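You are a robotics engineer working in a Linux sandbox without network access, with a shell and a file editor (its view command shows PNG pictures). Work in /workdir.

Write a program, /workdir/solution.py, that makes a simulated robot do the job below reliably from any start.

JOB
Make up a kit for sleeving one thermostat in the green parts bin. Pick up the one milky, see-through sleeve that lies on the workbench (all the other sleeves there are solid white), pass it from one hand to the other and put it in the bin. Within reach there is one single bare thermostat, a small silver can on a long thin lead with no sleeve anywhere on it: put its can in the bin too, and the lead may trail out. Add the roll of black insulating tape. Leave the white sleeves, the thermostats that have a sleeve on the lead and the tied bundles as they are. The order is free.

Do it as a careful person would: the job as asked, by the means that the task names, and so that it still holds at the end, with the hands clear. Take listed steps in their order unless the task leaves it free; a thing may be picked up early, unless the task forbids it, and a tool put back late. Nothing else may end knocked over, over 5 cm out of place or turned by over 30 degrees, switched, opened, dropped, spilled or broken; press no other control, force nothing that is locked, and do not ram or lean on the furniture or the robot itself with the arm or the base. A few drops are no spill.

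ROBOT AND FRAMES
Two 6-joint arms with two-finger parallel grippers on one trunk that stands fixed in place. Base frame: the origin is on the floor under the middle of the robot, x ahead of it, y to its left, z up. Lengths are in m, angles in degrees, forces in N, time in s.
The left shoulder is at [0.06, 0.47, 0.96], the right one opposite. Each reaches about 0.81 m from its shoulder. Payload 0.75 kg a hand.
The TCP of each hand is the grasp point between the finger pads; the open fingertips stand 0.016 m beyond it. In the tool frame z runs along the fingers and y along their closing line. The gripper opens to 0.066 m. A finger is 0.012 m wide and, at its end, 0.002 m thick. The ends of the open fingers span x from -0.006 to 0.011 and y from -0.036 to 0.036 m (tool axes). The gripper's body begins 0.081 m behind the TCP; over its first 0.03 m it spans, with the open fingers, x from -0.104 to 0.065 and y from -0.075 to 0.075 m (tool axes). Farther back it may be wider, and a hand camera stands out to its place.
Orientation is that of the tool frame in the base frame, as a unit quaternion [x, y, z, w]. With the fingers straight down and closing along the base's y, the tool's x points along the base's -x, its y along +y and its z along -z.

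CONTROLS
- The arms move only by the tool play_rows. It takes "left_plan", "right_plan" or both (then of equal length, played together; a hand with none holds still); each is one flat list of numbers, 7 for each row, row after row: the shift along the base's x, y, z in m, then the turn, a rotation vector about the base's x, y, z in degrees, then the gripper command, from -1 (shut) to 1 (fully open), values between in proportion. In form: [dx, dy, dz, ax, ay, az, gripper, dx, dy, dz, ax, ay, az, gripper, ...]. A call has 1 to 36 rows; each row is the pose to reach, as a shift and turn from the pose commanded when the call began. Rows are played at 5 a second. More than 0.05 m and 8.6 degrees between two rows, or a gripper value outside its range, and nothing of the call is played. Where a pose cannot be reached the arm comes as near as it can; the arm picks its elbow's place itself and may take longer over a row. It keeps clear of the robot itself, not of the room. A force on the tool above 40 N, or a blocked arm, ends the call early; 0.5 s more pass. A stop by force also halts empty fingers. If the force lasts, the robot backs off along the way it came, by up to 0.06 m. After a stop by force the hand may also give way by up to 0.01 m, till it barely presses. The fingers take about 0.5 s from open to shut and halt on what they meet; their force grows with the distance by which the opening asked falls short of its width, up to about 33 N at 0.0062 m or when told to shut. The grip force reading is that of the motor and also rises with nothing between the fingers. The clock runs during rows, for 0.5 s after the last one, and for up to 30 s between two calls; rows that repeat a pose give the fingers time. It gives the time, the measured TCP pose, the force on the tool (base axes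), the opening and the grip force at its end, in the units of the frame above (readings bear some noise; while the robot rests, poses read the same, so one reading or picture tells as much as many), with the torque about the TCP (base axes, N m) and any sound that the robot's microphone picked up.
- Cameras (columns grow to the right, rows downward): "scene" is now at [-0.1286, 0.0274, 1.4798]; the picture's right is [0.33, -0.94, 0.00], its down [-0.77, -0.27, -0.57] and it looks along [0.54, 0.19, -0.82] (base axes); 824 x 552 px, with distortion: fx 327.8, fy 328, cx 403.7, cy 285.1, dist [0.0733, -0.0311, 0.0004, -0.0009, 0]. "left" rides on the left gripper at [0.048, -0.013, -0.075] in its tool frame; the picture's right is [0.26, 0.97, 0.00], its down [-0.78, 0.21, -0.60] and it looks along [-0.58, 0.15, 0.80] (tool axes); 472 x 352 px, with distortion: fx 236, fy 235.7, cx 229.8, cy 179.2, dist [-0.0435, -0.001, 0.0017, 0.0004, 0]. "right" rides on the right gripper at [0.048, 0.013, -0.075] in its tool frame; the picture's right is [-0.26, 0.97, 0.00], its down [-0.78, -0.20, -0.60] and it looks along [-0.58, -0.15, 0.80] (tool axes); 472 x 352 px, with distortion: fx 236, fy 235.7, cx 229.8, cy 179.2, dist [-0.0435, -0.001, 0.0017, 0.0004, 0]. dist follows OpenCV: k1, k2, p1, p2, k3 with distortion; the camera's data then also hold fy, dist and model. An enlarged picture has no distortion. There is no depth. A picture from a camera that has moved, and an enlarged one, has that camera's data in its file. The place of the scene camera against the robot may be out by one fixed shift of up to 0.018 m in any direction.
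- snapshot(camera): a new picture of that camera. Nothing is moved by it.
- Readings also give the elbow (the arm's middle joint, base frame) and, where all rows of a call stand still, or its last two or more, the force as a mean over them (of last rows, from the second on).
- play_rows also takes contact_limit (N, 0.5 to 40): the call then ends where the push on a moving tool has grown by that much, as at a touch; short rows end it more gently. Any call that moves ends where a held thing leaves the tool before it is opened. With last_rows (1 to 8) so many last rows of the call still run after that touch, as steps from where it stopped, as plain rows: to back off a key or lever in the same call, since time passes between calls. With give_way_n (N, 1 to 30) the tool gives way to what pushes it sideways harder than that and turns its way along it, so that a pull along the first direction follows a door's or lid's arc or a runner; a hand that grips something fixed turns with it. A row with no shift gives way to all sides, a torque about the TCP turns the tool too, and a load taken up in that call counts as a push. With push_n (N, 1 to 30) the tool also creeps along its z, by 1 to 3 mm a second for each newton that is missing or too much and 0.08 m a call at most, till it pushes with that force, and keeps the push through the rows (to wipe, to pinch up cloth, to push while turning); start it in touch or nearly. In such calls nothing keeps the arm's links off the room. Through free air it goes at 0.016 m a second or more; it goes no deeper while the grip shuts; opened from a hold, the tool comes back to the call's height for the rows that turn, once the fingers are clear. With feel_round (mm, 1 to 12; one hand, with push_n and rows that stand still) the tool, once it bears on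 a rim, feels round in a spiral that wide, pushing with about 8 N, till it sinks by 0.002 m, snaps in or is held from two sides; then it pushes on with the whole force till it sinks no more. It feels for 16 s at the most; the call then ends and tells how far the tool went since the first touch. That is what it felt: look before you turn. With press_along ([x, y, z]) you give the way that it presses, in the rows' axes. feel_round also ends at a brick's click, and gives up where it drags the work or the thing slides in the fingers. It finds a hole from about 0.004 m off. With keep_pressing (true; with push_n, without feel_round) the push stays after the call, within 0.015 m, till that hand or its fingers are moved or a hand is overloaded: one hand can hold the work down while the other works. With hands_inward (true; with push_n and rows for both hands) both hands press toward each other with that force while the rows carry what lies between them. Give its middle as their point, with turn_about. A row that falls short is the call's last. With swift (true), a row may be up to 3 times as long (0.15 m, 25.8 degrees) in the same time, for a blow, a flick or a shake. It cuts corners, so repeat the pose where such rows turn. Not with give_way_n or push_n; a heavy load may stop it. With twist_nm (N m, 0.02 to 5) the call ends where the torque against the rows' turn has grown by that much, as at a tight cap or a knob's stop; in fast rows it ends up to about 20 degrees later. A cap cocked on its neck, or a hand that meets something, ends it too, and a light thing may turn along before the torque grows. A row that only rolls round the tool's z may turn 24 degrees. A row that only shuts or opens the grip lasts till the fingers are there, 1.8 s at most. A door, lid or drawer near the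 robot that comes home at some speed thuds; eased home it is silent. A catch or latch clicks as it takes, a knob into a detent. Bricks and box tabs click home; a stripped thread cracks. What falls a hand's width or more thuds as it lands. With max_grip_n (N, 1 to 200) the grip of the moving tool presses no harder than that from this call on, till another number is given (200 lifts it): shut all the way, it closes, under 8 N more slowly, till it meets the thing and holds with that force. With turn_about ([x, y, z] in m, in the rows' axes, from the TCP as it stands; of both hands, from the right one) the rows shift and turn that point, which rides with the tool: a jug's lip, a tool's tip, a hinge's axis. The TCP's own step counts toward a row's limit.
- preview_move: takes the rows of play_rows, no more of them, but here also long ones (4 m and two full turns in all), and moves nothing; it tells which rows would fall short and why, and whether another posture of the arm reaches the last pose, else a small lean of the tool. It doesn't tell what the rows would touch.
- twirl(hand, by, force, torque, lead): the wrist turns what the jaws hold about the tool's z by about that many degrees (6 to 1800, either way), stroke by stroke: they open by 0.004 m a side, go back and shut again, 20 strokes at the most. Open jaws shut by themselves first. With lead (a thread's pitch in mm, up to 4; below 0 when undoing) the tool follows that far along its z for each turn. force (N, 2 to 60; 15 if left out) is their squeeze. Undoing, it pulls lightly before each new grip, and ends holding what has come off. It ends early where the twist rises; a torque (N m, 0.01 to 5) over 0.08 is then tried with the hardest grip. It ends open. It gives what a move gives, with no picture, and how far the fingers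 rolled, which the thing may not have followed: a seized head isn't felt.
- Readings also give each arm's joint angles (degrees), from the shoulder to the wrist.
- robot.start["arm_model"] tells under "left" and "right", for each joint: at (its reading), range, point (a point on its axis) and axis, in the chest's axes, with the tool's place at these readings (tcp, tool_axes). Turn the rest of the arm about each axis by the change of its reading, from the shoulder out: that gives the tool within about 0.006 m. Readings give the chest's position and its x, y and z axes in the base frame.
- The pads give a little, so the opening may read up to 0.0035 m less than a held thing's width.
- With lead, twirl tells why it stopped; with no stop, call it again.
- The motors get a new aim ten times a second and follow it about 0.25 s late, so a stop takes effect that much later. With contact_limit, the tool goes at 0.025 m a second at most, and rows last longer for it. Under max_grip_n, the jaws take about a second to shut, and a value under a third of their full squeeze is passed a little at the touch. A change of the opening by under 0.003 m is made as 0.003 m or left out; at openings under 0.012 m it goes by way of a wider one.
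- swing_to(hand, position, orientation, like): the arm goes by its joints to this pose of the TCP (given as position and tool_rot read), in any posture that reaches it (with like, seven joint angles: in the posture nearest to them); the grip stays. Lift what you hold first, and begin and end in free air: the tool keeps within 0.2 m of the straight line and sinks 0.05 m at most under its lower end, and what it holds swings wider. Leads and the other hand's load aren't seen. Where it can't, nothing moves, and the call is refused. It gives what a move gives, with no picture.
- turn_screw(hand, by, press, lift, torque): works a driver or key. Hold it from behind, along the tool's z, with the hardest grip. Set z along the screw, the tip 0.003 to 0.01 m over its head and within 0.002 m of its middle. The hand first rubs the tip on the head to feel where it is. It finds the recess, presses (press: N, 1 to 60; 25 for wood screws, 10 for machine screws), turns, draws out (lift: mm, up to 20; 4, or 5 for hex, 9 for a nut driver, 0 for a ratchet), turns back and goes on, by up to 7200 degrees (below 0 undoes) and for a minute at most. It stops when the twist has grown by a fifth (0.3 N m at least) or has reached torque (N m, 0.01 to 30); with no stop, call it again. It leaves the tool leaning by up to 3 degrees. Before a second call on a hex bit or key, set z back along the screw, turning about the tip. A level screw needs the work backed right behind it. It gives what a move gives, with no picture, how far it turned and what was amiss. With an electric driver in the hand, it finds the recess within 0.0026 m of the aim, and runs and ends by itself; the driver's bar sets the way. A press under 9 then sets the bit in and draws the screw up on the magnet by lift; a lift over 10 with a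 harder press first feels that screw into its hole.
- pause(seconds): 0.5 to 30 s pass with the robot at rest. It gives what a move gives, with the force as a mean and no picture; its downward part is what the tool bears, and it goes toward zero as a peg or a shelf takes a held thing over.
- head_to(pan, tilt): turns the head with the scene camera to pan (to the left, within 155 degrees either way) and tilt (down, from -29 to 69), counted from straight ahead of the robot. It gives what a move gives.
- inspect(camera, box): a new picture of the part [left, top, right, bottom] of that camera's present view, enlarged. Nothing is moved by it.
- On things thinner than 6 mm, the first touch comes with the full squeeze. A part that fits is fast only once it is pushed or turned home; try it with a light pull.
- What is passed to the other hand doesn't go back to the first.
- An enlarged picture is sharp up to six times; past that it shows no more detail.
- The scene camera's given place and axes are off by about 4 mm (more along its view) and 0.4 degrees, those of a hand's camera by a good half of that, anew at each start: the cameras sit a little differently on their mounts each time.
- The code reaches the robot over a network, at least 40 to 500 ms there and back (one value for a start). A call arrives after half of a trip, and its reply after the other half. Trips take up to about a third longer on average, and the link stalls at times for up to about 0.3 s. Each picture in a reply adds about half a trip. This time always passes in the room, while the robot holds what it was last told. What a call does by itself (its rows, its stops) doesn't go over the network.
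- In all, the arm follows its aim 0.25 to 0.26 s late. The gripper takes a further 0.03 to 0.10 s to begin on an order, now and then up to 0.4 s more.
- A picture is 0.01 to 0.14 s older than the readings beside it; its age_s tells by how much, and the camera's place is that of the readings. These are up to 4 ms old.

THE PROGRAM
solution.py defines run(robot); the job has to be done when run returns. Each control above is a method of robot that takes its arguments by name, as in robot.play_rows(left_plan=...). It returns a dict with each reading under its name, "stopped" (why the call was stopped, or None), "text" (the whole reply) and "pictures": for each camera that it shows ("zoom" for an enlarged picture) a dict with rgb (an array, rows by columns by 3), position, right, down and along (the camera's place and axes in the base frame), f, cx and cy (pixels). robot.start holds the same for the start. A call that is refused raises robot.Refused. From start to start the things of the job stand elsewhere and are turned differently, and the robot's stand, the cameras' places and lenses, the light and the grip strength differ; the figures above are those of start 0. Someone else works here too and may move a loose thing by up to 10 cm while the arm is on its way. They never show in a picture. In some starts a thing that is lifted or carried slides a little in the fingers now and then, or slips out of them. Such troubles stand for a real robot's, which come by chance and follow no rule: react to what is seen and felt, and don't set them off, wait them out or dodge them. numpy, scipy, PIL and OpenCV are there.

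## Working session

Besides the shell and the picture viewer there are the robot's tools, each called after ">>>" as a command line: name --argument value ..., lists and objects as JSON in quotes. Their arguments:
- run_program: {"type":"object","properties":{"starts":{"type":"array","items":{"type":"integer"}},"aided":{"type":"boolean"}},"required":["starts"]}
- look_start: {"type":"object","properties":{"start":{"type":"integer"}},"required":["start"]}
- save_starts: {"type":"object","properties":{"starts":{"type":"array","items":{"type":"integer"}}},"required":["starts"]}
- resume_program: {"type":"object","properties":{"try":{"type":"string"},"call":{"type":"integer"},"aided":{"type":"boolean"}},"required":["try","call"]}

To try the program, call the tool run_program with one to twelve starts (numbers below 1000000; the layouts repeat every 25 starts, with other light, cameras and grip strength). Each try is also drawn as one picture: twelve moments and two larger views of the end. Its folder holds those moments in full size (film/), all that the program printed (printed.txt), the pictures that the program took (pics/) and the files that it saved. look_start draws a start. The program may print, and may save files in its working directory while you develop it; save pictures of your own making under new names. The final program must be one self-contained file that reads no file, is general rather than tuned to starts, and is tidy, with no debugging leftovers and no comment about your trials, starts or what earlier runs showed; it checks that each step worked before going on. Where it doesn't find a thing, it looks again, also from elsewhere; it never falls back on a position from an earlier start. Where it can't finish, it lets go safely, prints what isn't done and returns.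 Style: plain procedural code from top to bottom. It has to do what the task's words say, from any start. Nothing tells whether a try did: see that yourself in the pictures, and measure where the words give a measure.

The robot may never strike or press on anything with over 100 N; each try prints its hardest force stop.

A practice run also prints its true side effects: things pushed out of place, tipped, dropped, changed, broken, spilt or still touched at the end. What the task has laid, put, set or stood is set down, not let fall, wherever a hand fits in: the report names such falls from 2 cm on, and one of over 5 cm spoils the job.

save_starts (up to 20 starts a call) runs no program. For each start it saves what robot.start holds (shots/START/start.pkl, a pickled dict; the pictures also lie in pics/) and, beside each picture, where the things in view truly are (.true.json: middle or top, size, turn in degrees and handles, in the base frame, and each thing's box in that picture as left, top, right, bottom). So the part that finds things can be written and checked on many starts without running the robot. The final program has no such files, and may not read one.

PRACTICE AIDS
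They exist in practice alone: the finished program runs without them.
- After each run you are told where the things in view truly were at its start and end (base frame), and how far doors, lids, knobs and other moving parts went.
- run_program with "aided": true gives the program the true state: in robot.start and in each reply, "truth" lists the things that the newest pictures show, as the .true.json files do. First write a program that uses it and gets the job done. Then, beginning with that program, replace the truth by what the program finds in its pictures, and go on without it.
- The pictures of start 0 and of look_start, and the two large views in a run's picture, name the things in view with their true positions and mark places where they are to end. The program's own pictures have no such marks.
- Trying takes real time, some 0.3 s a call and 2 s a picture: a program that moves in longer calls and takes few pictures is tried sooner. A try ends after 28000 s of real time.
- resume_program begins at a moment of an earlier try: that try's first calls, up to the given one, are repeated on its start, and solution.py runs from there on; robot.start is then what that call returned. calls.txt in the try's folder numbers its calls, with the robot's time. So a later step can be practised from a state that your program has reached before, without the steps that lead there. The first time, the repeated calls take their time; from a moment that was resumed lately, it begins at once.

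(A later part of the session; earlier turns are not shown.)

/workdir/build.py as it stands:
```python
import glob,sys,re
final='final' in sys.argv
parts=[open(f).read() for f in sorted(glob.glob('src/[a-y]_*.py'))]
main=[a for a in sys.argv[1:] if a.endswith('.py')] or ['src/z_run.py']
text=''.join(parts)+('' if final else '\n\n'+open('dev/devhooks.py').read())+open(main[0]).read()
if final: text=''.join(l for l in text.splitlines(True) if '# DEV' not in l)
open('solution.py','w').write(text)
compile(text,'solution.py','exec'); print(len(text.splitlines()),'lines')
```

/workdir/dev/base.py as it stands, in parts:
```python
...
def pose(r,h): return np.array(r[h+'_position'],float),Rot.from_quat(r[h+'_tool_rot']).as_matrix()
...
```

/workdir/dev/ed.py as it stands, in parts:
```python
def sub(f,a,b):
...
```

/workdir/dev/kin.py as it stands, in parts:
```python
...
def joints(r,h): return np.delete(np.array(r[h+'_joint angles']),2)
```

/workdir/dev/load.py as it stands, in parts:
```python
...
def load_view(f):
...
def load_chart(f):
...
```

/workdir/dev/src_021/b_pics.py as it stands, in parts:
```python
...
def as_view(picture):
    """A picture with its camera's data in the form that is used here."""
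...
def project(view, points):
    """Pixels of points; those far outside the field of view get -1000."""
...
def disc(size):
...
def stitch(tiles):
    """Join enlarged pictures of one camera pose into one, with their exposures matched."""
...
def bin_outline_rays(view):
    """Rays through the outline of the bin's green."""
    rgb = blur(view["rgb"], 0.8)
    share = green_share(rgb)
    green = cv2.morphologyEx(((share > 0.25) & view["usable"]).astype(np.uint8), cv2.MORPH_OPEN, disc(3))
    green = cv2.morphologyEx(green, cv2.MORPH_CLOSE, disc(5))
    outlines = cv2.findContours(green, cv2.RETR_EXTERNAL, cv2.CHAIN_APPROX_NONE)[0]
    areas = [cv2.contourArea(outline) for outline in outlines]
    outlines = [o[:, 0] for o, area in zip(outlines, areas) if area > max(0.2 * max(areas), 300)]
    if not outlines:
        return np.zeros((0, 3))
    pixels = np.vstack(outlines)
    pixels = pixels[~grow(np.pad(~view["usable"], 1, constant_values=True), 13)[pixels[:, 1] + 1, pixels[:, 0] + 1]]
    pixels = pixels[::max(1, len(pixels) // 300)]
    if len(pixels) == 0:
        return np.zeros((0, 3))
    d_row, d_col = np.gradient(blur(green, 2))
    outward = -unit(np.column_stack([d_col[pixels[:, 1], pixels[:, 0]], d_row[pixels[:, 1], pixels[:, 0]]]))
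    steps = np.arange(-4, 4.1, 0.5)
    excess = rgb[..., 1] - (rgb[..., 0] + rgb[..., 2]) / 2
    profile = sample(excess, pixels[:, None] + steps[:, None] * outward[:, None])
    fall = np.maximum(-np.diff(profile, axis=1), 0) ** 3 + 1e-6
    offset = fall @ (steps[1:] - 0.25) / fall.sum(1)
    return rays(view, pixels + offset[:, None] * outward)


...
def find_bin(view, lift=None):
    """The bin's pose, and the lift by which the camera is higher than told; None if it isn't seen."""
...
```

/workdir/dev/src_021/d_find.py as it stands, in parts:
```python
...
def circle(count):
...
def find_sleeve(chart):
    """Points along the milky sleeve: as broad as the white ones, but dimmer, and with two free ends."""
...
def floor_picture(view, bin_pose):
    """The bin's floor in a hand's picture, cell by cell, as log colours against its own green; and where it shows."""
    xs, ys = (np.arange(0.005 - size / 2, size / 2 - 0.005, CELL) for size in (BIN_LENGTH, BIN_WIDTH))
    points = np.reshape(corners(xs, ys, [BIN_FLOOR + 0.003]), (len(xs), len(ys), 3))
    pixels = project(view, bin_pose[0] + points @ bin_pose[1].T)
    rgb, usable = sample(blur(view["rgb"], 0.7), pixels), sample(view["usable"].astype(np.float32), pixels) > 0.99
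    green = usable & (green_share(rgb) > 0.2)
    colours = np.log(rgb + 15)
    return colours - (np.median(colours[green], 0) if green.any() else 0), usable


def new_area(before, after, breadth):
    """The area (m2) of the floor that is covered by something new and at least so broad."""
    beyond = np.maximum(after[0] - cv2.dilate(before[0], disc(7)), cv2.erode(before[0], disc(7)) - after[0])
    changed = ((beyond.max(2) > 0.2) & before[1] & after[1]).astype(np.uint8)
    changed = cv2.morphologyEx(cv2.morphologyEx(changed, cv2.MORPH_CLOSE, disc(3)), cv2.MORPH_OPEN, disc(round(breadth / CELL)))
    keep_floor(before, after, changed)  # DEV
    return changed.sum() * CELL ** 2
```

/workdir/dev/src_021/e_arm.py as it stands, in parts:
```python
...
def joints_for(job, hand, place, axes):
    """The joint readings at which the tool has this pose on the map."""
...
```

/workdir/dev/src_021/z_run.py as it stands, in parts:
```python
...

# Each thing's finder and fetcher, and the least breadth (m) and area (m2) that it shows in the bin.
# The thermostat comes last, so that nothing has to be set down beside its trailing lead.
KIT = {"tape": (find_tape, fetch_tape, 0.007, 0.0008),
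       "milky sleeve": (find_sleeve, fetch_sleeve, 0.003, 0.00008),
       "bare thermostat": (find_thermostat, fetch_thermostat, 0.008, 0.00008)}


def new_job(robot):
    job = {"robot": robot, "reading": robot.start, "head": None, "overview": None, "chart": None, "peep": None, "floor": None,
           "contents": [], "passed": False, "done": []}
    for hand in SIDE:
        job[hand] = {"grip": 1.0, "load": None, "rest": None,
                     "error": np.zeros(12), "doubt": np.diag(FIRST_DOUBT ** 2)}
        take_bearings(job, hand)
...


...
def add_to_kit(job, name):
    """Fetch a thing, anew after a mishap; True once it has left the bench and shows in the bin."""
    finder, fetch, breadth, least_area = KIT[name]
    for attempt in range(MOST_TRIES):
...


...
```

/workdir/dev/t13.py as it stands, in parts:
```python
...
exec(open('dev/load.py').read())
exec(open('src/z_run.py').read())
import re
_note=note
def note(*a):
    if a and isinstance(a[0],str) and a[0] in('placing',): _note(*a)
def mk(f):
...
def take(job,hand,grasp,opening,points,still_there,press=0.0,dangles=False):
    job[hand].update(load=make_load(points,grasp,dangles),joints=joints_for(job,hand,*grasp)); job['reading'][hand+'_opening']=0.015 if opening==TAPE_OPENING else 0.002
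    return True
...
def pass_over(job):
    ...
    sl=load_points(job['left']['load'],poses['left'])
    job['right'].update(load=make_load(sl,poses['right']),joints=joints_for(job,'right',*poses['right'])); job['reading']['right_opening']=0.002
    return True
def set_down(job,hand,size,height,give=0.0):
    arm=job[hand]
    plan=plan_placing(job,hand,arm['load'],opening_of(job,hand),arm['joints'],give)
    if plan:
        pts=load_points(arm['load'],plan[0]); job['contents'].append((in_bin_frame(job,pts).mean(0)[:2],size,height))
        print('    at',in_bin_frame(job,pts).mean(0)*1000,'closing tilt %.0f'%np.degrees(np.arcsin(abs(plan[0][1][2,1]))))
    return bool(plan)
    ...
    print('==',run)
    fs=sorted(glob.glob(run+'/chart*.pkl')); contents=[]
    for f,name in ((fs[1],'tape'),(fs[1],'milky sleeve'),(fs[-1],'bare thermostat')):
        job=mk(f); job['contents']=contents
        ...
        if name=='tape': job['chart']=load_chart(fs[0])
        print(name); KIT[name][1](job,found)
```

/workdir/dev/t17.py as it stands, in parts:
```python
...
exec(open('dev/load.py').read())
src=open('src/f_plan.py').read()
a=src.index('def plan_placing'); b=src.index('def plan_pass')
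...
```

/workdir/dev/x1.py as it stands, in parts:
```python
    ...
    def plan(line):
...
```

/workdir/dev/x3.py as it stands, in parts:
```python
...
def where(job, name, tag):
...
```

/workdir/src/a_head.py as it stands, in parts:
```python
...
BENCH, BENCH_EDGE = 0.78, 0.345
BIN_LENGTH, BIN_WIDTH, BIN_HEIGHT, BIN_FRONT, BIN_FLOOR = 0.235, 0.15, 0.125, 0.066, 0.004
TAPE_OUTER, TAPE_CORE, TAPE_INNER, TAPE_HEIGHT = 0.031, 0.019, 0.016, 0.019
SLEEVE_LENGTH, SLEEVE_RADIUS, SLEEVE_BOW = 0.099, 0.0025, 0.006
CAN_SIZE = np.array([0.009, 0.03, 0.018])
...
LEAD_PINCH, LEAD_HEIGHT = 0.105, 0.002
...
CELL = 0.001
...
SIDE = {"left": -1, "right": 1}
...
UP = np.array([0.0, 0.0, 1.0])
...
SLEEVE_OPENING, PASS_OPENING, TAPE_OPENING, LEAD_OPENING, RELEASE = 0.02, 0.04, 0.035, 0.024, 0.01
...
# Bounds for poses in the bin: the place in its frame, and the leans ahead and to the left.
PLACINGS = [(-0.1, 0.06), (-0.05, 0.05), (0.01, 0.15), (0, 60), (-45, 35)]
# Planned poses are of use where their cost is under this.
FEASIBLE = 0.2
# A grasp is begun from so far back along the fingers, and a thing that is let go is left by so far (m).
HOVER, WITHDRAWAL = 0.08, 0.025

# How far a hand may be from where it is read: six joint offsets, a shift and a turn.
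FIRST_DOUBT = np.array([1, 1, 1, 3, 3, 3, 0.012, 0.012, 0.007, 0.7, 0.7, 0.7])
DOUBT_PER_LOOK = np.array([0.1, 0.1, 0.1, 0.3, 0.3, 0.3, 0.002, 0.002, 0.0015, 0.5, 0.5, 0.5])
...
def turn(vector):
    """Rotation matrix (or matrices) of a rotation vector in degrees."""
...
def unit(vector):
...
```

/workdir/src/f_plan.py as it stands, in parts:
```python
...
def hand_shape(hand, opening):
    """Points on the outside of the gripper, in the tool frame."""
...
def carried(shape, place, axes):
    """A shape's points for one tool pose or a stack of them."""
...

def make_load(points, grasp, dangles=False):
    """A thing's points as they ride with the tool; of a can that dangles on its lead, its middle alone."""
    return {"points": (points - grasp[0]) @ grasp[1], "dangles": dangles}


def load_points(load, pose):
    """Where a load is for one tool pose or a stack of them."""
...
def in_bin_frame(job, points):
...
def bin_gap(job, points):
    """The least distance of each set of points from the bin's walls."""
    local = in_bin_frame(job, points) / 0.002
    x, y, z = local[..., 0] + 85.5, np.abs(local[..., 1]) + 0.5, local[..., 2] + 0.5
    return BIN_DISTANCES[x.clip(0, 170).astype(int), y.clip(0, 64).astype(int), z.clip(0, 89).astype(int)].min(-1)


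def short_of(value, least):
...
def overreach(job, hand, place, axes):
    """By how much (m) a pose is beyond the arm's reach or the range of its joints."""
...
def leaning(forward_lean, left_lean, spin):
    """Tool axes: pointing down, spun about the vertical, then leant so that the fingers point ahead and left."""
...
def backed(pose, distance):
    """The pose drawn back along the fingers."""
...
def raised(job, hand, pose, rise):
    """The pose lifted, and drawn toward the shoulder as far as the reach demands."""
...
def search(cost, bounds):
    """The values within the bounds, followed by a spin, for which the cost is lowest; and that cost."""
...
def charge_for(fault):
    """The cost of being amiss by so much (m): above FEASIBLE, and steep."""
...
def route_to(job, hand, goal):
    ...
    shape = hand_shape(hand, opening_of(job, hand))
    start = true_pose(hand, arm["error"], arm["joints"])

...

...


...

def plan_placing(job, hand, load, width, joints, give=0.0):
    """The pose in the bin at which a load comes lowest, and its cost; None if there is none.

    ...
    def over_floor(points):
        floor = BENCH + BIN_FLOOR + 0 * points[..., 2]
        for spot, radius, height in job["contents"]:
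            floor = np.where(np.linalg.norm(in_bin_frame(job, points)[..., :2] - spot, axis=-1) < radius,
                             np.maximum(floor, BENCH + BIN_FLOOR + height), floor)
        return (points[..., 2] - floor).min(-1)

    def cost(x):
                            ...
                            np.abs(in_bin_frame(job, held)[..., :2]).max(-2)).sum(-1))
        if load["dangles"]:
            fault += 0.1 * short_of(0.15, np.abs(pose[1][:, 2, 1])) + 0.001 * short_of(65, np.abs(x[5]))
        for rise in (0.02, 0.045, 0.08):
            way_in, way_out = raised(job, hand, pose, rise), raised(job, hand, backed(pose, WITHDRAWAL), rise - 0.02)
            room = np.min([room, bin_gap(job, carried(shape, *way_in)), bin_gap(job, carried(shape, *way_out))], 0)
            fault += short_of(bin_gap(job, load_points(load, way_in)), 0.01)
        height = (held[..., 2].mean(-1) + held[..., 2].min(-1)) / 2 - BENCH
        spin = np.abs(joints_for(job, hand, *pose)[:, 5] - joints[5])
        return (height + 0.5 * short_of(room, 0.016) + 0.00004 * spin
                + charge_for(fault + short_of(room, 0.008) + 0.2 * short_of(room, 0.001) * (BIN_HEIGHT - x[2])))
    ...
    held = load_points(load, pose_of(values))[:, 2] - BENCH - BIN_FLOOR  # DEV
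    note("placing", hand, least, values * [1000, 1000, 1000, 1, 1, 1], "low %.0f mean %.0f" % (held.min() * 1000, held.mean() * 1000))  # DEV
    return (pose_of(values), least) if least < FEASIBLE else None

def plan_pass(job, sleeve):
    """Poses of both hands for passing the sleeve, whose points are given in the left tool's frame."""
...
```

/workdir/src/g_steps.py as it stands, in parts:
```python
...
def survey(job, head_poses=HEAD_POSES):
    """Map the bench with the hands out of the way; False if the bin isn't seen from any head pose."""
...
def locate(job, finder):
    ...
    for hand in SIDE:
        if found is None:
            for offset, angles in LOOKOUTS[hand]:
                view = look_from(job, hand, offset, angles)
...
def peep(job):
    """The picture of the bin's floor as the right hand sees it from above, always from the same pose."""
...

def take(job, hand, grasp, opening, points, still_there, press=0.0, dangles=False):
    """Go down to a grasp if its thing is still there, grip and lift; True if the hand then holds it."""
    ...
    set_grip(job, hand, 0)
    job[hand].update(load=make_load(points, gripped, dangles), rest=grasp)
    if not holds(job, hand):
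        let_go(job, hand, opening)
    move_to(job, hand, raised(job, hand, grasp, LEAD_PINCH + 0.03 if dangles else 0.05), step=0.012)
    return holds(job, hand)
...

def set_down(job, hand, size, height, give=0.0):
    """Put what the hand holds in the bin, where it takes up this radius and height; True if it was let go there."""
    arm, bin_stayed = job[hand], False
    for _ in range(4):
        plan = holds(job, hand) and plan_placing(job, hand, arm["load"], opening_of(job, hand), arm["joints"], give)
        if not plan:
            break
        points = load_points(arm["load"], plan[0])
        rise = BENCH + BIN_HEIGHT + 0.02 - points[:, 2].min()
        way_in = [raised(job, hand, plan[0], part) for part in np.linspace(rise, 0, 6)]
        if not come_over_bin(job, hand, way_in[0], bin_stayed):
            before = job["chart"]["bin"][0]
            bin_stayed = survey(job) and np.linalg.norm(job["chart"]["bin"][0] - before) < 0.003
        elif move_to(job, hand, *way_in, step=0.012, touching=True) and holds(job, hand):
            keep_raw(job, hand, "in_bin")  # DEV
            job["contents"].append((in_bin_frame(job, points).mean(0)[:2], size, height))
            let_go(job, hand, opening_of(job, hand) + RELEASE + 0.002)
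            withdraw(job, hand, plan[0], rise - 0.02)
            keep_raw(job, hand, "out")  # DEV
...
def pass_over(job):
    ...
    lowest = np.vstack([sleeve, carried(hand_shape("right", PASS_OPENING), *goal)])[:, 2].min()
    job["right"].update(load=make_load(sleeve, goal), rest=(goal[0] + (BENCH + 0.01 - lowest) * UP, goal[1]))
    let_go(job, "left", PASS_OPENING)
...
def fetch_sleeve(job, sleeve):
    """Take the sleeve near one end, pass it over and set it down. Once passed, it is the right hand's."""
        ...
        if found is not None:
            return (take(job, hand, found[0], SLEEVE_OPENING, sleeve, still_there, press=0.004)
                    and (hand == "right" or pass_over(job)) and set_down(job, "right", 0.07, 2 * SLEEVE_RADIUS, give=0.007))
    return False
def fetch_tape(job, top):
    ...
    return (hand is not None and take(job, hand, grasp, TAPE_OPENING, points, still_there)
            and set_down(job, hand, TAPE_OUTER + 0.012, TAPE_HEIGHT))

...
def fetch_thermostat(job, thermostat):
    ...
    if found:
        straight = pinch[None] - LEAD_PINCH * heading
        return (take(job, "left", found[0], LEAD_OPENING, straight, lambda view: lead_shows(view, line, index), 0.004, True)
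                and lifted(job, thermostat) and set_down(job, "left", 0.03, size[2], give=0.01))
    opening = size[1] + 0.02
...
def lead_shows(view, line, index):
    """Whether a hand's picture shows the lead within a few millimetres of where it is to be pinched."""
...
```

```bash
cd /workdir && python3 - <<'EOF'
exec(open('dev/ed.py').read())
sub('a_head.py','(0.01, 0.15), (0, 60), (-45, 35)]','(0.01, 0.14), (0, 68), (-35, 35)]')
sub('f_plan.py','''        if load["dangles"]:
            fault += 0.1 * short_of(0.15, np.abs(pose[1][:, 2, 1])) + 0.001 * short_of(65, np.abs(x[5]))
        for rise in (0.02, 0.045, 0.08):''','''        for rise in (0.02, 0.045, 0.08, 0.12):''')
sub('f_plan.py','''        spin = np.abs(joints_for(job, hand, *pose)[:, 5] - joints[5])
''','''        if load["dangles"]:
            tail, closing = unit(load["tail"] - pose[0]), pose[1][:, :, 1]
            height += 0.06 * np.abs(np.sum(tail * closing, -1)) + 0.03 * np.abs(closing[:, 2])
            fault += 0.001 * short_of(65, np.abs(x[5]))
        elif give:
            height += short_of(BENCH + 0.045, held[..., 2].max(-1))
        spin = np.abs(joints_for(job, hand, *pose)[:, 5] - joints[5])
''')
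sub('f_plan.py','''def make_load(points, grasp, dangles=False):''','''def make_load(points, grasp, tail=None):''')
sub('f_plan.py','''"dangles": dangles}''','''"dangles": tail is not None, "tail": tail}''')
sub('f_plan.py','''"low %.0f mean %.0f" % (held.min() * 1000, held.mean() * 1000))''','''"low %.0f mean %.0f top %.0f" % (held.min() * 1000, held.mean() * 1000, held.max() * 1000))''')
sub('g_steps.py','press=0.0, dangles=False):','press=0.0, tail=None):')
sub('g_steps.py','make_load(points, gripped, dangles)','make_load(points, gripped, tail)')
sub('g_steps.py','LEAD_PINCH + 0.03 if dangles else 0.05)','0.05 if tail is None else LEAD_PINCH + 0.03)')
sub('g_steps.py','lead_shows(view, line, index), 0.004, True)','lead_shows(view, line, index), 0.004, tail)')
sub('g_steps.py','''        straight = pinch[None] - LEAD_PINCH * heading''','''        straight, tail = pinch[None] - LEAD_PINCH * heading, pinch + 0.4 * heading + 0.2 * UP''')
s=open('dev/t13.py').read()
s=s.replace('dangles=False','tail=None').replace('grasp,dangles','grasp,tail')
s=s.replace("""for f,name in ((fs[1],'tape'),(fs[1],'milky sleeve'),(fs[-1],'bare thermostat')):""","""order=[(fs[1],'tape'),(fs[1],'milky sleeve'),(fs[-1],'bare thermostat')]
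    if os.environ.get('SF'): order[:2]=order[1::-1]
    for f,name in order:""")
s=s.replace("in('placing',): _note(*a)","in('placing',): LAST[:]=a").replace("_note=note","_note=note; LAST=[]").replace("        print('    at'","        _note(*LAST); print('    at'").replace("print(name); ","")
open('dev/t13.py','w').write(s)
EOF
for p in "runs/021_start11 runs/020_start17" "runs/021_start26 runs/021_start27" "runs/020_start16 runs/021_start13"; do dev/par.sh dev/t13.py $p; echo SLEEVE FIRST; SF=1 dev/par.sh dev/t13.py $p; done 2>&1 | paste -sd'\n' | sed -e ':a;N;$!ba;s/\n    at/ at/g'
```

```text
== runs/021_start11
placing right 0.013 [-7.709 29.761 26.911  9.912 17.19  59.984] low 0 mean 10 top 19 at [11.566 20.144 13.63 ] closing tilt 0
placing right 0.016 [-58.582  29.644  43.132  13.401  11.05  119.969] low -7 mean 20 top 38 at [-39.779   8.215  23.944] closing tilt 17
placing left 0.051 [-59.271  13.558 135.732  67.091 -21.994 -18.057] low 27 mean 35 top 43 at [-80.135  20.4    38.544] closing tilt 0
== runs/020_start17
placing left 0.044 [-67.013  13.509  77.625  48.358  -1.246 -90.662] low 20 mean 50 top 79 at [-72.66   15.382  53.895] closing tilt 48
placing right 0.051 [-45.269  34.153  62.868  39.932  17.354  74.409] low -5 mean 33 top 65 at [-36.572  13.503  36.8  ] closing tilt 32
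placing left 0.02 [-32.006  11.34  114.576  54.021  -8.262  -8.562] low 9 mean 17 top 25 at [-66.194  16.343  21.122] closing tilt 0
SLEEVE FIRST
== runs/021_start11
placing right 0.015 [-36.4    29.137  42.399  10.859  13.299 133.135] low -7 mean 19 top 37 at [-13.128  12.35   23.488] closing tilt 17
placing right 0.018 [-30.921  32.431  35.49    3.17   15.805  68.882] low 5 mean 17 top 29 at [-11.282  25.421  21.152] closing tilt 3
== runs/020_start17
placing right 0.05 [-66.41   15.336  64.176  27.846  14.499  66.515] low -7 mean 33 top 66 at [-66.306  -5.126  36.555] closing tilt 19
placing left 0.045 [-66.354  16.944  78.407  48.533  -1.819 -89.606] low 21 mean 51 top 80 at [-71.954  18.232  54.627] closing tilt 49
placing left 0.02 [-31.105  10.066 114.882  55.263  -8.345  -8.378] low 9 mean 17 top 25 at [-64.364  14.8    21.079] closing tilt 0
== runs/021_start26
placing left 0.037 [-48.991  -0.742  62.327  33.186 -11.331 -51.246] low 16 mean 41 top 67 at [-58.457 -15.57   45.326] closing tilt 18
placing right 0.018 [-51.025  37.372  43.297  21.562  15.949 116.005] low -7 mean 20 top 39 at [-31.085  16.846  24.208] closing tilt 26
placing left 0.019 [-35.581  -2.014 111.144  50.792  -4.773  -5.354] low 9 mean 17 top 25 at [-75.159   1.611  21.015] closing tilt 0
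== runs/021_start27
placing left 0.027 [ -46.733  -31.791   54.002   29.363  -12.758 -109.945] low 4 mean 29 top 53 at [-57.596 -26.19   32.809] closing tilt 32
placing right 0.061 [-58.909 -15.222  68.967  31.117   5.279 -16.095] low -7 mean 35 top 71 at [-73.126  -4.776  39.465] closing tilt 13
placing left 0.008 [35.507 10.895 98.702 47.465 -5.291 -6.655] low -5 mean 3 top 11 at [-3.958 16.021  7.358] closing tilt 0
SLEEVE FIRST
== runs/021_start26
placing right 0.019 [-55.033  35.942  45.326  20.779  14.369 111.413] low -6 mean 22 top 41 at [-37.36   14.026  25.56 ] closing tilt 25
placing left 0.04 [-63.012 -27.443  72.44   42.911  -9.726 -95.253] low 17 mean 45 top 73 at [-70.544 -26.603  49.179] closing tilt 44
placing left 0.019 [-20.74   11.299 109.63   46.082  -6.406  -7.693] low 9 mean 17 top 25 at [-63.407  16.94   21.027] closing tilt 0
== runs/021_start27
placing right 0.053 [-68.729  16.101  65.681  26.788  16.056  65.95 ] low -7 mean 33 top 67 at [-69.494  -3.536  37.477] closing tilt 17
placing left 0.028 [ -37.324  -25.47    55.247   33.321   -7.982 -114.447] low 5 mean 30 top 55 at [-46.177 -16.995  34.074] closing tilt 34
placing left 0.019 [-20.274  14.73  108.566  36.776  -3.947  -6.147] low 9 mean 17 top 25 at [-67.635  20.384  21.088] closing tilt 0
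== runs/020_start16
placing right 0.012 [-10.25   18.016  31.802  20.246  11.569  58.225] low 0 mean 10 top 20 at [11.611  7.476 14.223] closing tilt 11
placing right 0.016 [-60.055  26.253  42.64   12.416   9.012 118.251] low -7 mean 20 top 37 at [-42.136   3.911  23.636] closing tilt 15
placing left 0.01 [-53.877   8.093  99.757  67.488  -7.754  -4.915] low -5 mean 3 top 11 at [-83.299   9.916   7.011] closing tilt 2
== runs/021_start13
placing left 0.037 [-46.406  -1.511  63.041  35.729 -11.108 -50.849] low 15 mean 42 top 68 at [-54.911 -16.491  45.669] closing tilt 20
placing right 0.021 [-47.11   36.689  44.703  24.623  14.86  115.033] low -2 mean 23 top 40 at [-26.769  15.423  26.959] closing tilt 29
placing left 0.019 [-17.868  13.457 108.485  49.714  -5.247  -5.957] low 9 mean 17 top 25 at [-60.451  17.617  21.076] closing tilt 0
SLEEVE FIRST
== runs/020_start16
placing right 0.016 [-57.411  27.671  43.386  10.204  10.208 125.093] low -7 mean 20 top 38 at [-37.282   7.571  24.093] closing tilt 14
placing right 0.018 [-50.496  29.094  42.408   9.583  11.444  79.67 ] low 5 mean 19 top 33 at [-27.906  25.076  23.132] closing tilt 7
placing left 0.027 [-33.407  14.853 110.882  55.56  -11.858  -9.561] low 9 mean 17 top 25 at [-70.863  20.414  21.233] closing tilt 2
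== runs/021_start13
placing right 0.019 [-55.9    34.115  43.942  22.038  12.097 110.352] low -5 mean 21 top 39 at [-38.433  11.097  25.343] closing tilt 25
placing left 0.04 [ -39.109  -29.147   70.37    42.712  -17.472 -128.98 ] low 16 mean 44 top 72 at [-41.259 -19.549  47.97 ] closing tilt 44
placing left 0.019 [-20.15   11.773 108.371  49.595  -4.901  -5.743] low 9 mean 17 top 25 at [-62.856  15.806  21.017] closing tilt 0
```

```bash
cd /workdir && cat runs/*/printed.txt | grep -o "STOPPED.*" | sed -e 's/[0-9.]\+/N/g' | sort | uniq -c; ls runs/021_start11/pics | sed -n '95,150p' | tr '\n' ' '; grep -n "inspect\|head_to" runs/021_start11/calls.txt | sed -n '24,44p' | cut -c1-100
```

```text
      3 STOPPED stopped in row N (left hand): the force on the tool passed its limit at N N (the readings are from after the stop); the commanded pose is now the measured one N
     10 STOPPED stopped in row N (right hand): the force on the tool passed its limit at N N (the readings are from after the stop); the commanded pose is now the measured one N
142_left.json 142_left.png 144_left.json 144_left.png 146_left.json 146_left.png 150_zoom.json 150_zoom.png 152_left.json 152_left.png 154_left.json 154_left.png 157_left.json 157_left.png 160_left.json 160_left.png 162_zoom.json 162_zoom.png 163_zoom.json 163_zoom.png 164_zoom.json 164_zoom.png 165_zoom.json 165_zoom.png 168_scene.json 168_scene.png 169_zoom.json 169_zoom.png 170_zoom.json 170_zoom.png 171_zoom.json 171_zoom.png 172_zoom.json 172_zoom.png 174_scene.json 174_scene.png 175_zoom.json 175_zoom.png 176_zoom.json 176_zoom.png 177_zoom.json 177_zoom.png 178_zoom.json 178_zoom.png 181_right.json 181_right.png 186_left.json 186_left.png 189_scene.json 189_scene.png 190_zoom.json 190_zoom.png 191_zoom.json 191_zoom.png 192_zoom.json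 192_zoom.png 138:138 333.1 s inspect
139:139 333.4 s inspect
140:140 333.7 s inspect
141:141 333.9 s inspect
142:142 336.6 s head_to
144:144 337.1 s inspect
145:145 337.3 s inspect
146:146 337.6 s inspect
147:147 337.9 s inspect
156:156 369.0 s head_to
158:158 369.4 s inspect
159:159 369.7 s inspect
160:160 370.0 s inspect
161:161 370.2 s inspect
162:162 372.5 s head_to
164:164 372.9 s inspect
165:165 373.2 s inspect
166:166 373.4 s inspect
167:167 373.7 s inspect
168:168 376.4 s head_to
170:170 376.8 s inspect
```

```bash
cd /workdir && cat > dev/t19.py <<'EOF'
exec(open('dev/load.py').read())
def pic(f):
    d=json.load(open(f[:-4]+'.json')); d=d.get('camera',d); d['rgb']=cv2.imread(f)[...,::-1]; return as_view(d)
ims=[]
for first in (162,169,175):
    v=stitch([pic('runs/021_start11/pics/%03d_zoom.png'%n) for n in range(first,first+4)])
    r=bin_outline_rays(v); print(first,len(r),find_bin(v,0.0))
    im=np.clip(v['rgb'][...,::-1],0,255).astype('u1').copy()
    for u in project(v,v['place']+r@v['axes'].T): cv2.circle(im,tuple(int(n) for n in u),2,(0,0,255),-1)
    cv2.imwrite('view/t%d.png'%first,im)
EOF
head -c 600 runs/021_start11/pics/162_zoom.json; python3 dev/t19.py && python3 - <<'EOF'
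import cv2,numpy as np
ims=[cv2.imread('/workdir/view/t%d.png'%n) for n in (162,169)]
ims=[cv2.resize(i,(int(i.shape[1]*800/i.shape[0]),800),interpolation=cv2.INTER_AREA) for i in ims]
cv2.imwrite('/workdir/view/a.png',np.hstack(ims))
EOF
```

```text
{"position": [-0.1125, 0.0098, 1.4956], "right": [0.1029, -0.9947, 0.0], "down": [-0.7025, -0.0726, -0.708], "along": [0.7042, 0.0728, -0.7062], "f": 1698.2, "cx": 776.6, "cy": 120.1, "age_s": 0.051}162 328 None
169 307 None
175 329 None
```

View /workdir/view/a.png

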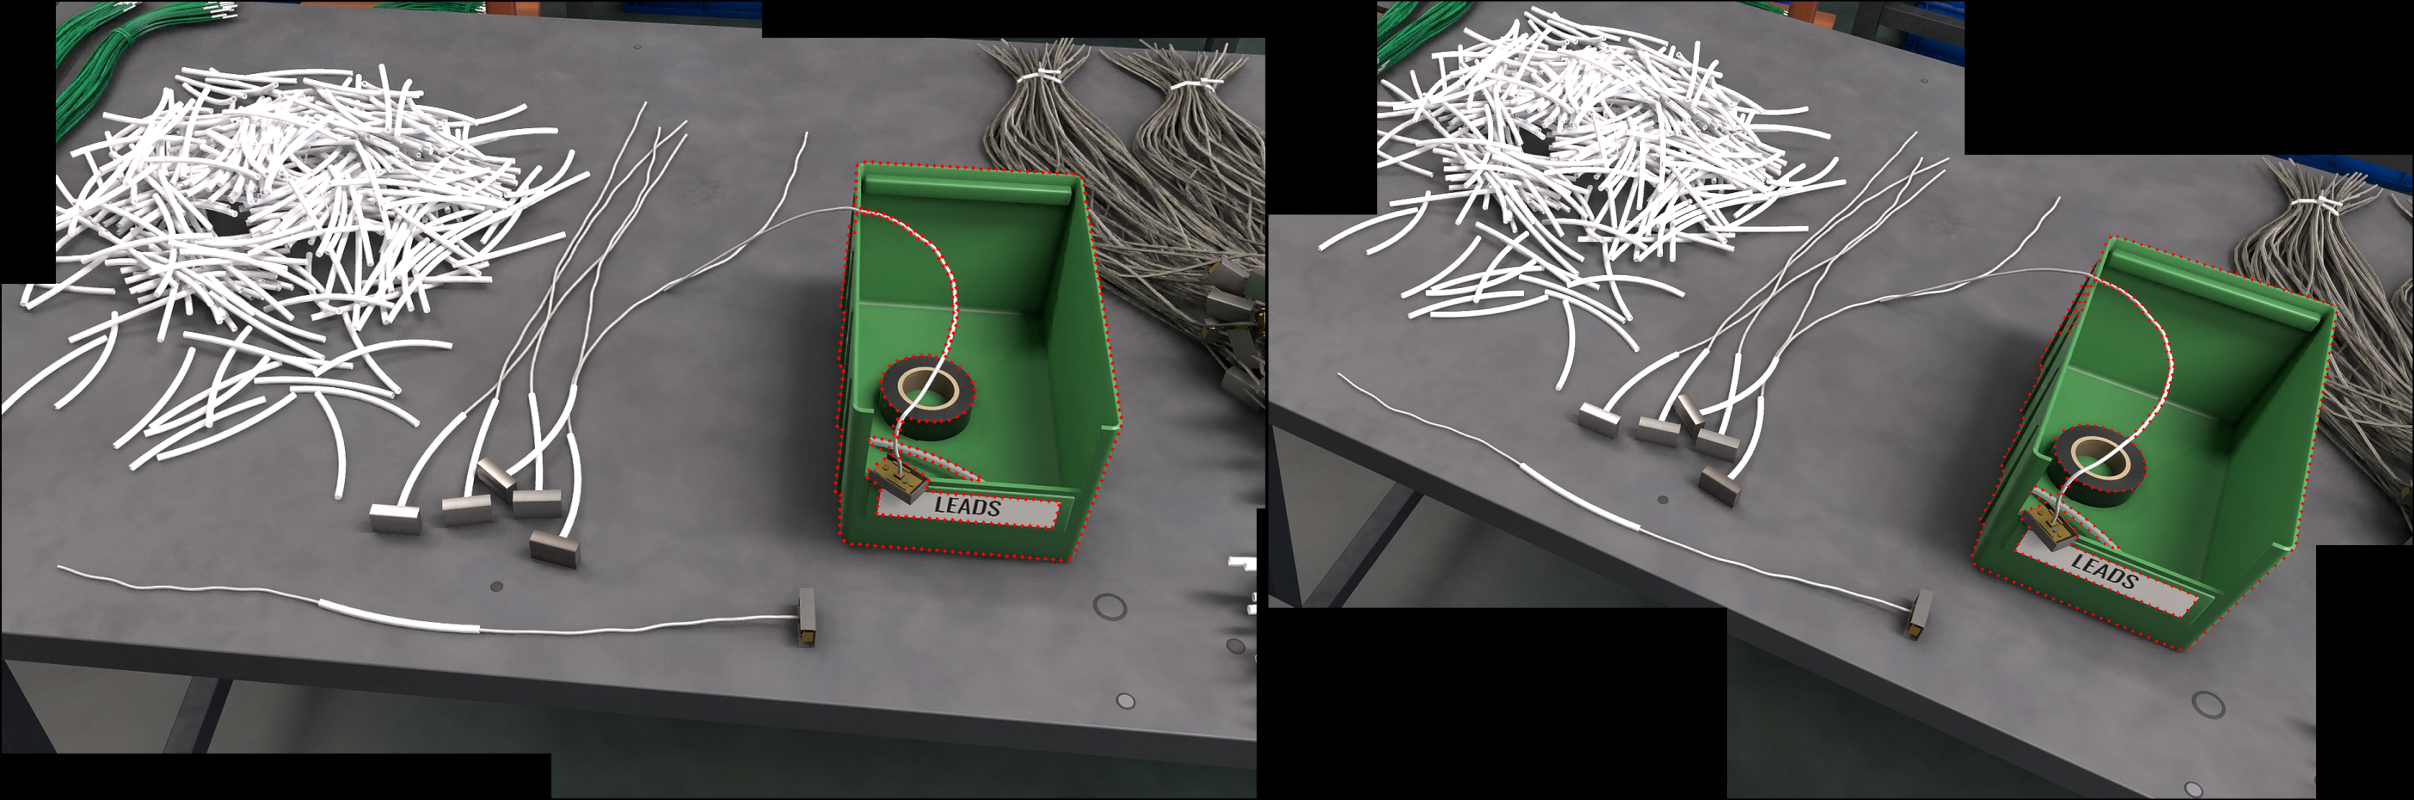

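```bash
cd /workdir && python3 - <<'EOF'
exec(open('dev/ed.py').read())
sub('b_pics.py','cv2.MORPH_CLOSE, disc(5))\n    outlines','cv2.MORPH_CLOSE, disc(5 + int(view["focal"][0] / 275)))\n    outlines')
sub('a_head.py','''TAPE_OUTER, TAPE_CORE''','''FLOOR_HALF = np.array([0.1125, 0.07])
TAPE_OUTER, TAPE_CORE''')
sub('d_find.py','''    xs, ys = (np.arange(0.005 - size / 2, size / 2 - 0.005, CELL) for size in (BIN_LENGTH, BIN_WIDTH))
''','''    xs, ys = (np.arange(-half, half, CELL) for half in FLOOR_HALF)
''')
sub('d_find.py','''def new_area(before, after, breadth):
    """The area (m2) of the floor that is covered by something new and at least so broad."""''','''def newly_covered(before, after, breadth):
    """The cells of the floor that are covered by something new and at least so broad."""''')
sub('d_find.py','    return changed.sum() * CELL ** 2','    return changed')
sub('f_plan.py','''        floor = BENCH + BIN_FLOOR + 0 * points[..., 2]
        for spot, radius, height in job["contents"]:
            floor = np.where(np.linalg.norm(in_bin_frame(job, points)[..., :2] - spot, axis=-1) < radius,
                             np.maximum(floor, BENCH + BIN_FLOOR + height), floor)
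        return (points[..., 2] - floor).min(-1)
''','''        local = in_bin_frame(job, points)
        cells = ((local[..., :2] + FLOOR_HALF) / CELL).astype(int).clip(0, np.subtract(job["contents"].shape, 1))
        return (local[..., 2] - BIN_FLOOR - job["contents"][cells[..., 0], cells[..., 1]]).min(-1)
''')
sub('f_plan.py','''def make_load(points, grasp, tail=None):
    """A thing's points as they ride with the tool; of a can that dangles on its lead, its middle alone."""
    return {"points": (points - grasp[0]) @ grasp[1], "dangles": tail is not None, "tail": tail}''','''def make_load(points, grasp, pivots=False, tail=None):
    """A thing's points as they ride with the tool.

    A sleeve pivots between the fingertips. A can dangles on its lead, whose tail trails
    off toward a given point; its middle alone is given.
    """
    return {"points": (points - grasp[0]) @ grasp[1], "pivots": pivots, "dangles": tail is not None, "tail": tail}''')
a=open('src/f_plan.py').read()
i=a.index('def plan_placing'); j=a.index('def plan_pass')
new='''def plan_placing(job, hand, load, width, joints):
    """The pose in the bin at which a load comes lowest, and its cost; None if there is none.

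    The hand's body is wider than the bin, so this is a search. It spares turning from these
    joint angles. A load that pivots or dangles is taken a little lower than the floor. A lead's
    tail has to leave between the fingertips, or it would stay hooked round one of them.
    """
    shape = hand_shape(hand, width + RELEASE)
    middle, axes = job["chart"]["bin"]
    give = GIVE if load["pivots"] or load["dangles"] else 0.0
    pivoted = dict(load, points=load["points"] @ turn([0, 30 * load["pivots"], 0]).T)

    def pose_of(x):
        return middle + x[:3].T @ axes.T, leaning(*x[3:])

    def over_floor(points):
        local = in_bin_frame(job, points)
        cells = ((local[..., :2] + FLOOR_HALF) / CELL).astype(int).clip(0, np.subtract(job["contents"].shape, 1))
        return (local[..., 2] - BIN_FLOOR - job["contents"][cells[..., 0], cells[..., 1]]).min(-1)

    def cost(x):
        pose = pose_of(x)
        body, held = carried(shape, *pose), load_points(load, pose)
        spread = np.abs(in_bin_frame(job, np.concatenate([held, load_points(pivoted, pose)], -2))).max(-2)
        fault = (overreach(job, hand, *pose) + short_of(over_floor(body), 0.002) + short_of(over_floor(held), -give)
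                 + short_of(FLOOR_HALF - 0.011, spread[:, :2]).sum(-1))
        room = bin_gap(job, body)
        for rise in (0.02, 0.045, 0.08, 0.12):
            way_in, way_out = raised(job, hand, pose, rise), raised(job, hand, backed(pose, WITHDRAWAL), rise - 0.02)
            room = np.min([room, bin_gap(job, carried(shape, *way_in)), bin_gap(job, carried(shape, *way_out))], 0)
            fault += short_of(bin_gap(job, load_points(load, way_in)), 0.003 if load["dangles"] else 0.01)
        heights = held[..., 2] - BENCH
        drawback = (heights.mean(-1) + heights.min(-1)) / 2 + 0.5 * short_of(room, 0.016)
        drawback += 0.00004 * np.abs(joints_for(job, hand, *pose)[:, 5] - joints[5])
        if load["pivots"]:
            drawback += short_of(0.045, heights.max(-1))
        if load["dangles"]:
            tail, closing = unit(load["tail"] - pose[0]), pose[1][:, :, 1]
            drawback += 0.06 * np.abs(np.sum(tail * closing, -1)) + 0.03 * np.abs(closing[:, 2])
            fault += 0.001 * short_of(65, np.abs(x[5]))
        return drawback + charge_for(fault + short_of(room, 0.008) + 0.2 * short_of(room, 0.001) * (BIN_HEIGHT - x[2]))

    values, least = search(cost, PLACINGS)
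    held = load_points(load, pose_of(values))[:, 2] - BENCH - BIN_FLOOR  # DEV
    note("placing", hand, least, values * [1000, 1000, 1000, 1, 1, 1], "low %.0f mean %.0f top %.0f" % (held.min() * 1000, held.mean() * 1000, held.max() * 1000))  # DEV
    return (pose_of(values), least) if least < FEASIBLE else None


'''
open('src/f_plan.py','w').write(a[:i]+new+a[j:])
sub('a_head.py','''HOVER, WITHDRAWAL = 0.08, 0.025
''','''HOVER, WITHDRAWAL = 0.08, 0.025
# A thing that yields is set down so much lower than where it should touch (m).
GIVE = 0.009
''')
sub('g_steps.py','make_load(points, gripped, tail)','make_load(points, gripped, pivots, tail)')
sub('g_steps.py','''def take(job, hand, grasp, opening, points, still_there, press=0.0, tail=None):
    """Go down to a grasp if its thing is still there, grip and lift; True if the hand then holds it."""
''','''def take(job, hand, grasp, opening, points, still_there, pivots=False, tail=None):
    """Go down to a grasp if its thing is still there, grip and lift; True if the hand then holds it.

    For a sleeve or a lead the fingertips are pressed lightly on the bench.
    """
    press = 0.004 if pivots or tail is not None else 0.0
''')
sub('g_steps.py','lead_shows(view, line, index), 0.004, tail)','lead_shows(view, line, index), tail=tail)')
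sub('g_steps.py','still_there, press=0.004)','still_there, pivots=True)')
sub('g_steps.py','make_load(sleeve, goal)','make_load(sleeve, goal, pivots=True)')
sub('g_steps.py','''def set_down(job, hand, size, height, give=0.0):
    """Put what the hand holds in the bin, where it takes up this radius and height; True if it was let go there."""''','''def set_down(job, hand):
    """Put what the hand holds in the bin; True if it was let go there."""''')
sub('g_steps.py','arm["joints"], give)','arm["joints"])')
sub('g_steps.py','''            job["contents"].append((in_bin_frame(job, points).mean(0)[:2], size, height))
''','')
sub('g_steps.py','''        points = load_points(arm["load"], plan[0])
        rise = BENCH + BIN_HEIGHT + 0.02 - points[:, 2].min()
''','''        rise = BENCH + BIN_HEIGHT + 0.02 - load_points(arm["load"], plan[0])[:, 2].min()
''')
sub('g_steps.py','set_down(job, "right", 0.07, 2 * SLEEVE_RADIUS, give=0.007)','set_down(job, "right")')
sub('g_steps.py','set_down(job, hand, TAPE_OUTER + 0.012, TAPE_HEIGHT)','set_down(job, hand)')
sub('g_steps.py','set_down(job, "left", 0.03, size[2], give=0.01)','set_down(job, "left")')
sub('z_run.py','''and the least breadth (m) and area (m2) that it shows in the bin.''','''its height (m), and the least breadth (m) and area (m2) that it shows in the bin.''')
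sub('z_run.py','fetch_tape, 0.007','fetch_tape, TAPE_HEIGHT, 0.007')
sub('z_run.py','fetch_sleeve, 0.003','fetch_sleeve, 2 * SLEEVE_RADIUS, 0.003')
sub('z_run.py','fetch_thermostat, 0.008','fetch_thermostat, CAN_SIZE[2], 0.008')
sub('z_run.py','"contents": [],','"contents": np.zeros(np.ceil(2 * FLOOR_HALF / CELL).astype(int)),')
sub('z_run.py','finder, fetch, breadth, least_area','finder, fetch, height, breadth, least_area')
sub('z_run.py','''        survey(job)
        if fetched or finder(job["chart"]) is None:
            before, job["floor"] = job["floor"], peep(job)
            note("area", new_area(before, job["floor"], breadth) * 1e6, fetched)  # DEV
            if new_area(before, job["floor"], breadth) > least_area:
''','''        mapped = survey(job)
        if fetched or not mapped or finder(job["chart"]) is None:
            before, job["floor"] = job["floor"], peep(job)
            covered = newly_covered(before, job["floor"], breadth)
            note("area", covered.sum(), fetched)  # DEV
            if covered.sum() * CELL ** 2 > least_area:
                job["contents"] = np.maximum(job["contents"], height * cv2.dilate(covered, disc(21)))
''')
sub('z_run.py','''        if found is None:
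            break''','''        if found is None or not mapped:
            break''')
s=open('dev/t13.py').read()
s=s.replace('press=0.0,tail=None','pivots=False,tail=None').replace('grasp,tail','grasp,pivots,tail').replace("make_load(sl,poses['right'])","make_load(sl,poses['right'],True)")
s=s.replace("def set_down(job,hand,size,height,give=0.0):","def set_down(job,hand):").replace("arm['joints'],give)","arm['joints'])")
s=s.replace("job['contents'].append((in_bin_frame(job,pts).mean(0)[:2],size,height))","loc=(in_bin_frame(job,pts)[:,:2]+FLOOR_HALF)/CELL\n        if len(pts)==24: cv2.circle(job['contents'],tuple(int(n) for n in (loc.mean(0)+[15*(hand=='left'),0])[::-1]),42,0.019,-1)\n        elif len(pts)==41: [cv2.circle(job['contents'],tuple(int(n) for n in u[::-1]),12,max(0.005,job['contents'][int(u[0]),int(u[1])]),-1) for u in loc]")
s=s.replace("contents=[]","contents=np.zeros((225,140))")
open('dev/t13.py','w').write(s)
EOF
python3 -c "
import numpy as np
print(np.ceil(2*np.array([0.1125,0.07])/0.001),[len(np.arange(-h,h,0.001)) for h in (0.1125,0.07)])
from scipy.spatial.transform import Rotation as R
print(np.array([1,0,0])@R.from_rotvec([0,30,0],degrees=True).as_matrix().T)"
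python3 dev/t19.py; for p in "runs/021_start11 runs/020_start17" "runs/021_start26 runs/021_start27" "runs/020_start16 runs/021_start13"; do dev/par.sh dev/t13.py $p; done 2>&1 | sed -e ':a;N;$!ba;s/\n    at/ at/g'
```

```text
[225. 140.] [225, 140]
[ 0.8660254  0.        -0.5      ]
162 352 ((array([ 0.588, -0.109,  0.78 ]), array([[ 1.   , -0.003,  0.   ],
       [ 0.003,  1.   ,  0.   ],
       [ 0.   ,  0.   ,  1.   ]])), np.float64(3.5884029058036514e-06))
169 310 ((array([ 0.588, -0.108,  0.78 ]), array([[ 1.   , -0.002,  0.   ],
       [ 0.002,  1.   ,  0.   ],
       [ 0.   ,  0.   ,  1.   ]])), np.float64(4.7154052481314e-06))
175 345 ((array([ 0.587, -0.111,  0.78 ]), array([[ 1., -0.,  0.],
       [ 0.,  1.,  0.],
       [ 0.,  0.,  1.]])), np.float64(2.4052650133045733e-06))
== runs/021_start11
placing right 0.013 [-7.709 29.761 26.911  9.912 17.19  59.984] low 0 mean 10 top 19 at [11.564 20.14  13.63 ] closing tilt 0
placing right 0.015 [-58.444  28.224  41.136  10.533  11.3   127.54 ] low -9 mean 18 top 36 at [-37.418   8.984  21.935] closing tilt 15
placing left 0.051 [-60.292  11.678 133.374  64.506 -22.954 -19.689] low 25 mean 33 top 41 at [-82.533  19.79   36.591] closing tilt 0
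== runs/020_start17
placing left 0.044 [-67.013  13.509  77.625  48.358  -1.246 -90.662] low 20 mean 50 top 79 at [-72.66   15.382  53.895] closing tilt 48
placing right 0.048 [-58.519  12.161  62.702  32.005  12.724  61.958] low -9 mean 31 top 65 at [-58.623  -7.985  34.85 ] closing tilt 21
placing left 0.009 [-59.678   2.858 104.789  67.769  -7.714  -6.706] low -4 mean 4 top 12 at [-83.397   5.666   8.057] closing tilt 0
== runs/021_start26
placing left 0.037 [-48.991  -0.742  62.327  33.186 -11.331 -51.246] low 16 mean 41 top 67 at [-58.457 -15.57   45.326] closing tilt 18
placing right 0.022 [-41.936  37.519  44.664  23.587  16.447 119.62 ] low -2 mean 23 top 39 at [-19.977  17.825  26.965] closing tilt 29
placing left 0.02 [-27.941   9.51  110.472  45.536  -5.619  -7.294] low 10 mean 18 top 26 at [-71.101  14.984  22.097] closing tilt 0
== runs/021_start27
placing left 0.027 [ -46.733  -31.791   54.002   29.363  -12.758 -109.945] low 4 mean 29 top 53 at [-57.596 -26.19   32.809] closing tilt 32
placing right 0.06 [-65.002  42.496  63.446  26.59   24.55  130.67 ] low 22 mean 44 top 58 at [-38.113  27.882  47.793] closing tilt 36
placing left 0.008 [37.904 15.194 98.731 45.499 -5.864 -7.381] low -4 mean 4 top 12 at [-2.896 20.963  8.014] closing tilt 0
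== runs/020_start16
placing right 0.012 [-10.25   18.016  31.802  20.246  11.569  58.225] low 0 mean 10 top 20 at [11.611  7.476 14.223] closing tilt 11
placing right 0.015 [-60.501  27.956  42.744  10.753   9.676 118.996] low -9 mean 19 top 38 at [-42.743   6.068  23.072] closing tilt 14
placing left 0.025 [-39.402  10.68  103.904  51.057 -13.506 -14.409] low 4 mean 12 top 20 at [-78.954  20.493  15.529] closing tilt 0
== runs/021_start13
placing left 0.037 [-46.406  -1.511  63.041  35.729 -11.108 -50.849] low 15 mean 42 top 68 at [-54.911 -16.491  45.669] closing tilt 20
placing right 0.025 [-42.621  34.565  46.293  25.24   14.447 118.969] low 3 mean 26 top 40 at [-20.608  13.91   29.872] closing tilt 29
placing left 0.02 [-36.222   7.511 107.994  45.763  -3.809  -4.905] low 10 mean 18 top 26 at [-81.751  11.142  22.059] closing tilt 0
```

```bash
cd /workdir && cat > dev/t20.py <<'EOF'
exec(open('dev/load.py').read())
_note=note
def note(*a):
    if a and isinstance(a[0],str) and a[0] in('grasp',): _note(*a)
def take(*a,**k): return False
for run in sys.argv[1:]:
    fs=sorted(glob.glob(run+'/chart*.pkl'))
    if len(fs)<2: continue
    err=load_view(fs[1])['errors']
    for f in fs[:2]:
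        job={'chart':load_chart(f),'reading':{},'passed':False}
        for h in SIDE: job[h]={'error':err[h],'load':None}
        s=find_sleeve(job['chart']); print(run[5:],f[-6:-4],end=' ')
        if s is None: print('none')
        else: fetch_sleeve(job,s)
EOF
OMP_NUM_THREADS=1 python3 dev/t20.py runs/021_start* > /tmp/a.txt & OMP_NUM_THREADS=1 python3 dev/t20.py runs/020_start* runs/019_start* > /tmp/b.txt; wait; cat /tmp/a.txt /tmp/b.txt | paste - -
```

```text
021_start11 01 grasp left [  0 -12   0] 0.003 0.0 0.0	021_start11 14 grasp left [  0 -12   0] 0.003 0.0 0.0
021_start13 01 grasp left [ 0 -4  0] 0.002 0.0 0.0	021_start13 14 grasp left [ 0 -4  0] 0.002 0.0 0.0
021_start21 01 grasp left [ 0 -4  0] 0.002 0.0 0.0	021_start21 12 grasp left [0 0 0] 0.001 0.0 0.0
021_start22 01 grasp left [ 0 -4  0] 0.002 0.0 0.0	021_start22 14 grasp left [ 0 -4  0] 0.002 0.0 0.0
021_start23 01 grasp left [ 0 -4  0] 0.002 0.0 0.0	021_start23 08 grasp left [0 0 0] 0.001 0.0 0.0
021_start24 01 grasp left [ 0 -4  0] 0.002 0.0 0.0	021_start24 14 grasp left [ 0 -4  0] 0.002 0.0 0.0
021_start25 01 grasp left [ 0 -4  0] 0.002 0.0 0.0	021_start25 14 grasp left [ 0 -4  0] 0.002 0.0 0.0
021_start26 01 grasp left [ 0 -4  0] 0.002 0.0 0.0	021_start26 14 grasp left [ 0 -4  0] 0.002 0.0 0.0
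021_start27 01 grasp left [ 0 -4  0] 0.002 0.0 0.0	021_start27 14 grasp left [ 0 -4  0] 0.002 0.0 0.0
021_start43 01 grasp left [ 0 -4  0] 0.002 0.0 0.0	021_start43 14 grasp left [ 0 -4  0] 0.002 0.0 0.0
020_start11 01 grasp left [  0 -12   0] 0.003 0.0 0.0	020_start11 13 grasp left [  0 -12   0] 0.003 0.0 0.0
020_start12 01 grasp left [ 0 -4  0] 0.002 0.0 0.0	020_start12 13 grasp left [ 0 -4  0] 0.002 0.0 0.0
020_start13 01 grasp left [ 0 -4  0] 0.002 0.0 0.0	020_start13 13 grasp left [ 0 -4  0] 0.002 0.0 0.0
020_start16 01 grasp left [ 0 -4  0] 0.002 0.0 0.0	020_start16 13 grasp left [ 0 -4  0] 0.002 0.0 0.0
020_start17 01 grasp left [ 0 -4  0] 0.002 0.0 0.0	020_start17 13 grasp left [ 0 -4  0] 0.002 0.0 0.0
020_start18 01 grasp left [ 0 -4  0] 0.002 0.0 0.0	020_start18 08 grasp left [ 0 -4  0] 0.002 0.0 0.0
020_start19 01 grasp left [ 0 -4  0] 0.002 0.0 0.0	020_start19 13 grasp left [ 0 -4  0] 0.002 0.0 0.0
020_start20 01 grasp left [ 0 -4  0] 0.002 0.0 0.0	020_start20 13 grasp left [ 0 -4  0] 0.002 0.0 0.0
020_start21 01 grasp left [ 0 -4  0] 0.002 0.0 0.0	020_start21 13 grasp left [ 0 -4  0] 0.002 0.0 0.0
020_start9 01 grasp left [ 0 -4  0] 0.002 0.0 0.0	020_start9 13 grasp left [ 0 -4  0] 0.002 0.0 0.0
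```

```bash
cd /workdir && python3 - <<'EOF'
s=open('src/z_run.py').read()
i=s.index('# Each thing'); j=s.index('def new_job')
s=s[:i]+'''# Each thing's finder and fetcher, its height (m), and the least breadth (m) and area (m2) that it shows
# in the bin. The sleeve comes first, while the hand has the most room to set it down; the thermostat
# last, so that nothing has to be set down beside its trailing lead.
KIT = {"milky sleeve": (find_sleeve, fetch_sleeve, 2 * SLEEVE_RADIUS, 0.003, 0.00008),
       "tape": (find_tape, fetch_tape, TAPE_HEIGHT, 0.007, 0.0008),
       "bare thermostat": (find_thermostat, fetch_thermostat, CAN_SIZE[2], 0.008, 0.00008)}


'''+s[j:]
open('src/z_run.py','w').write(s)
EOF
python3 build.py
```

```text
1627 lines
```

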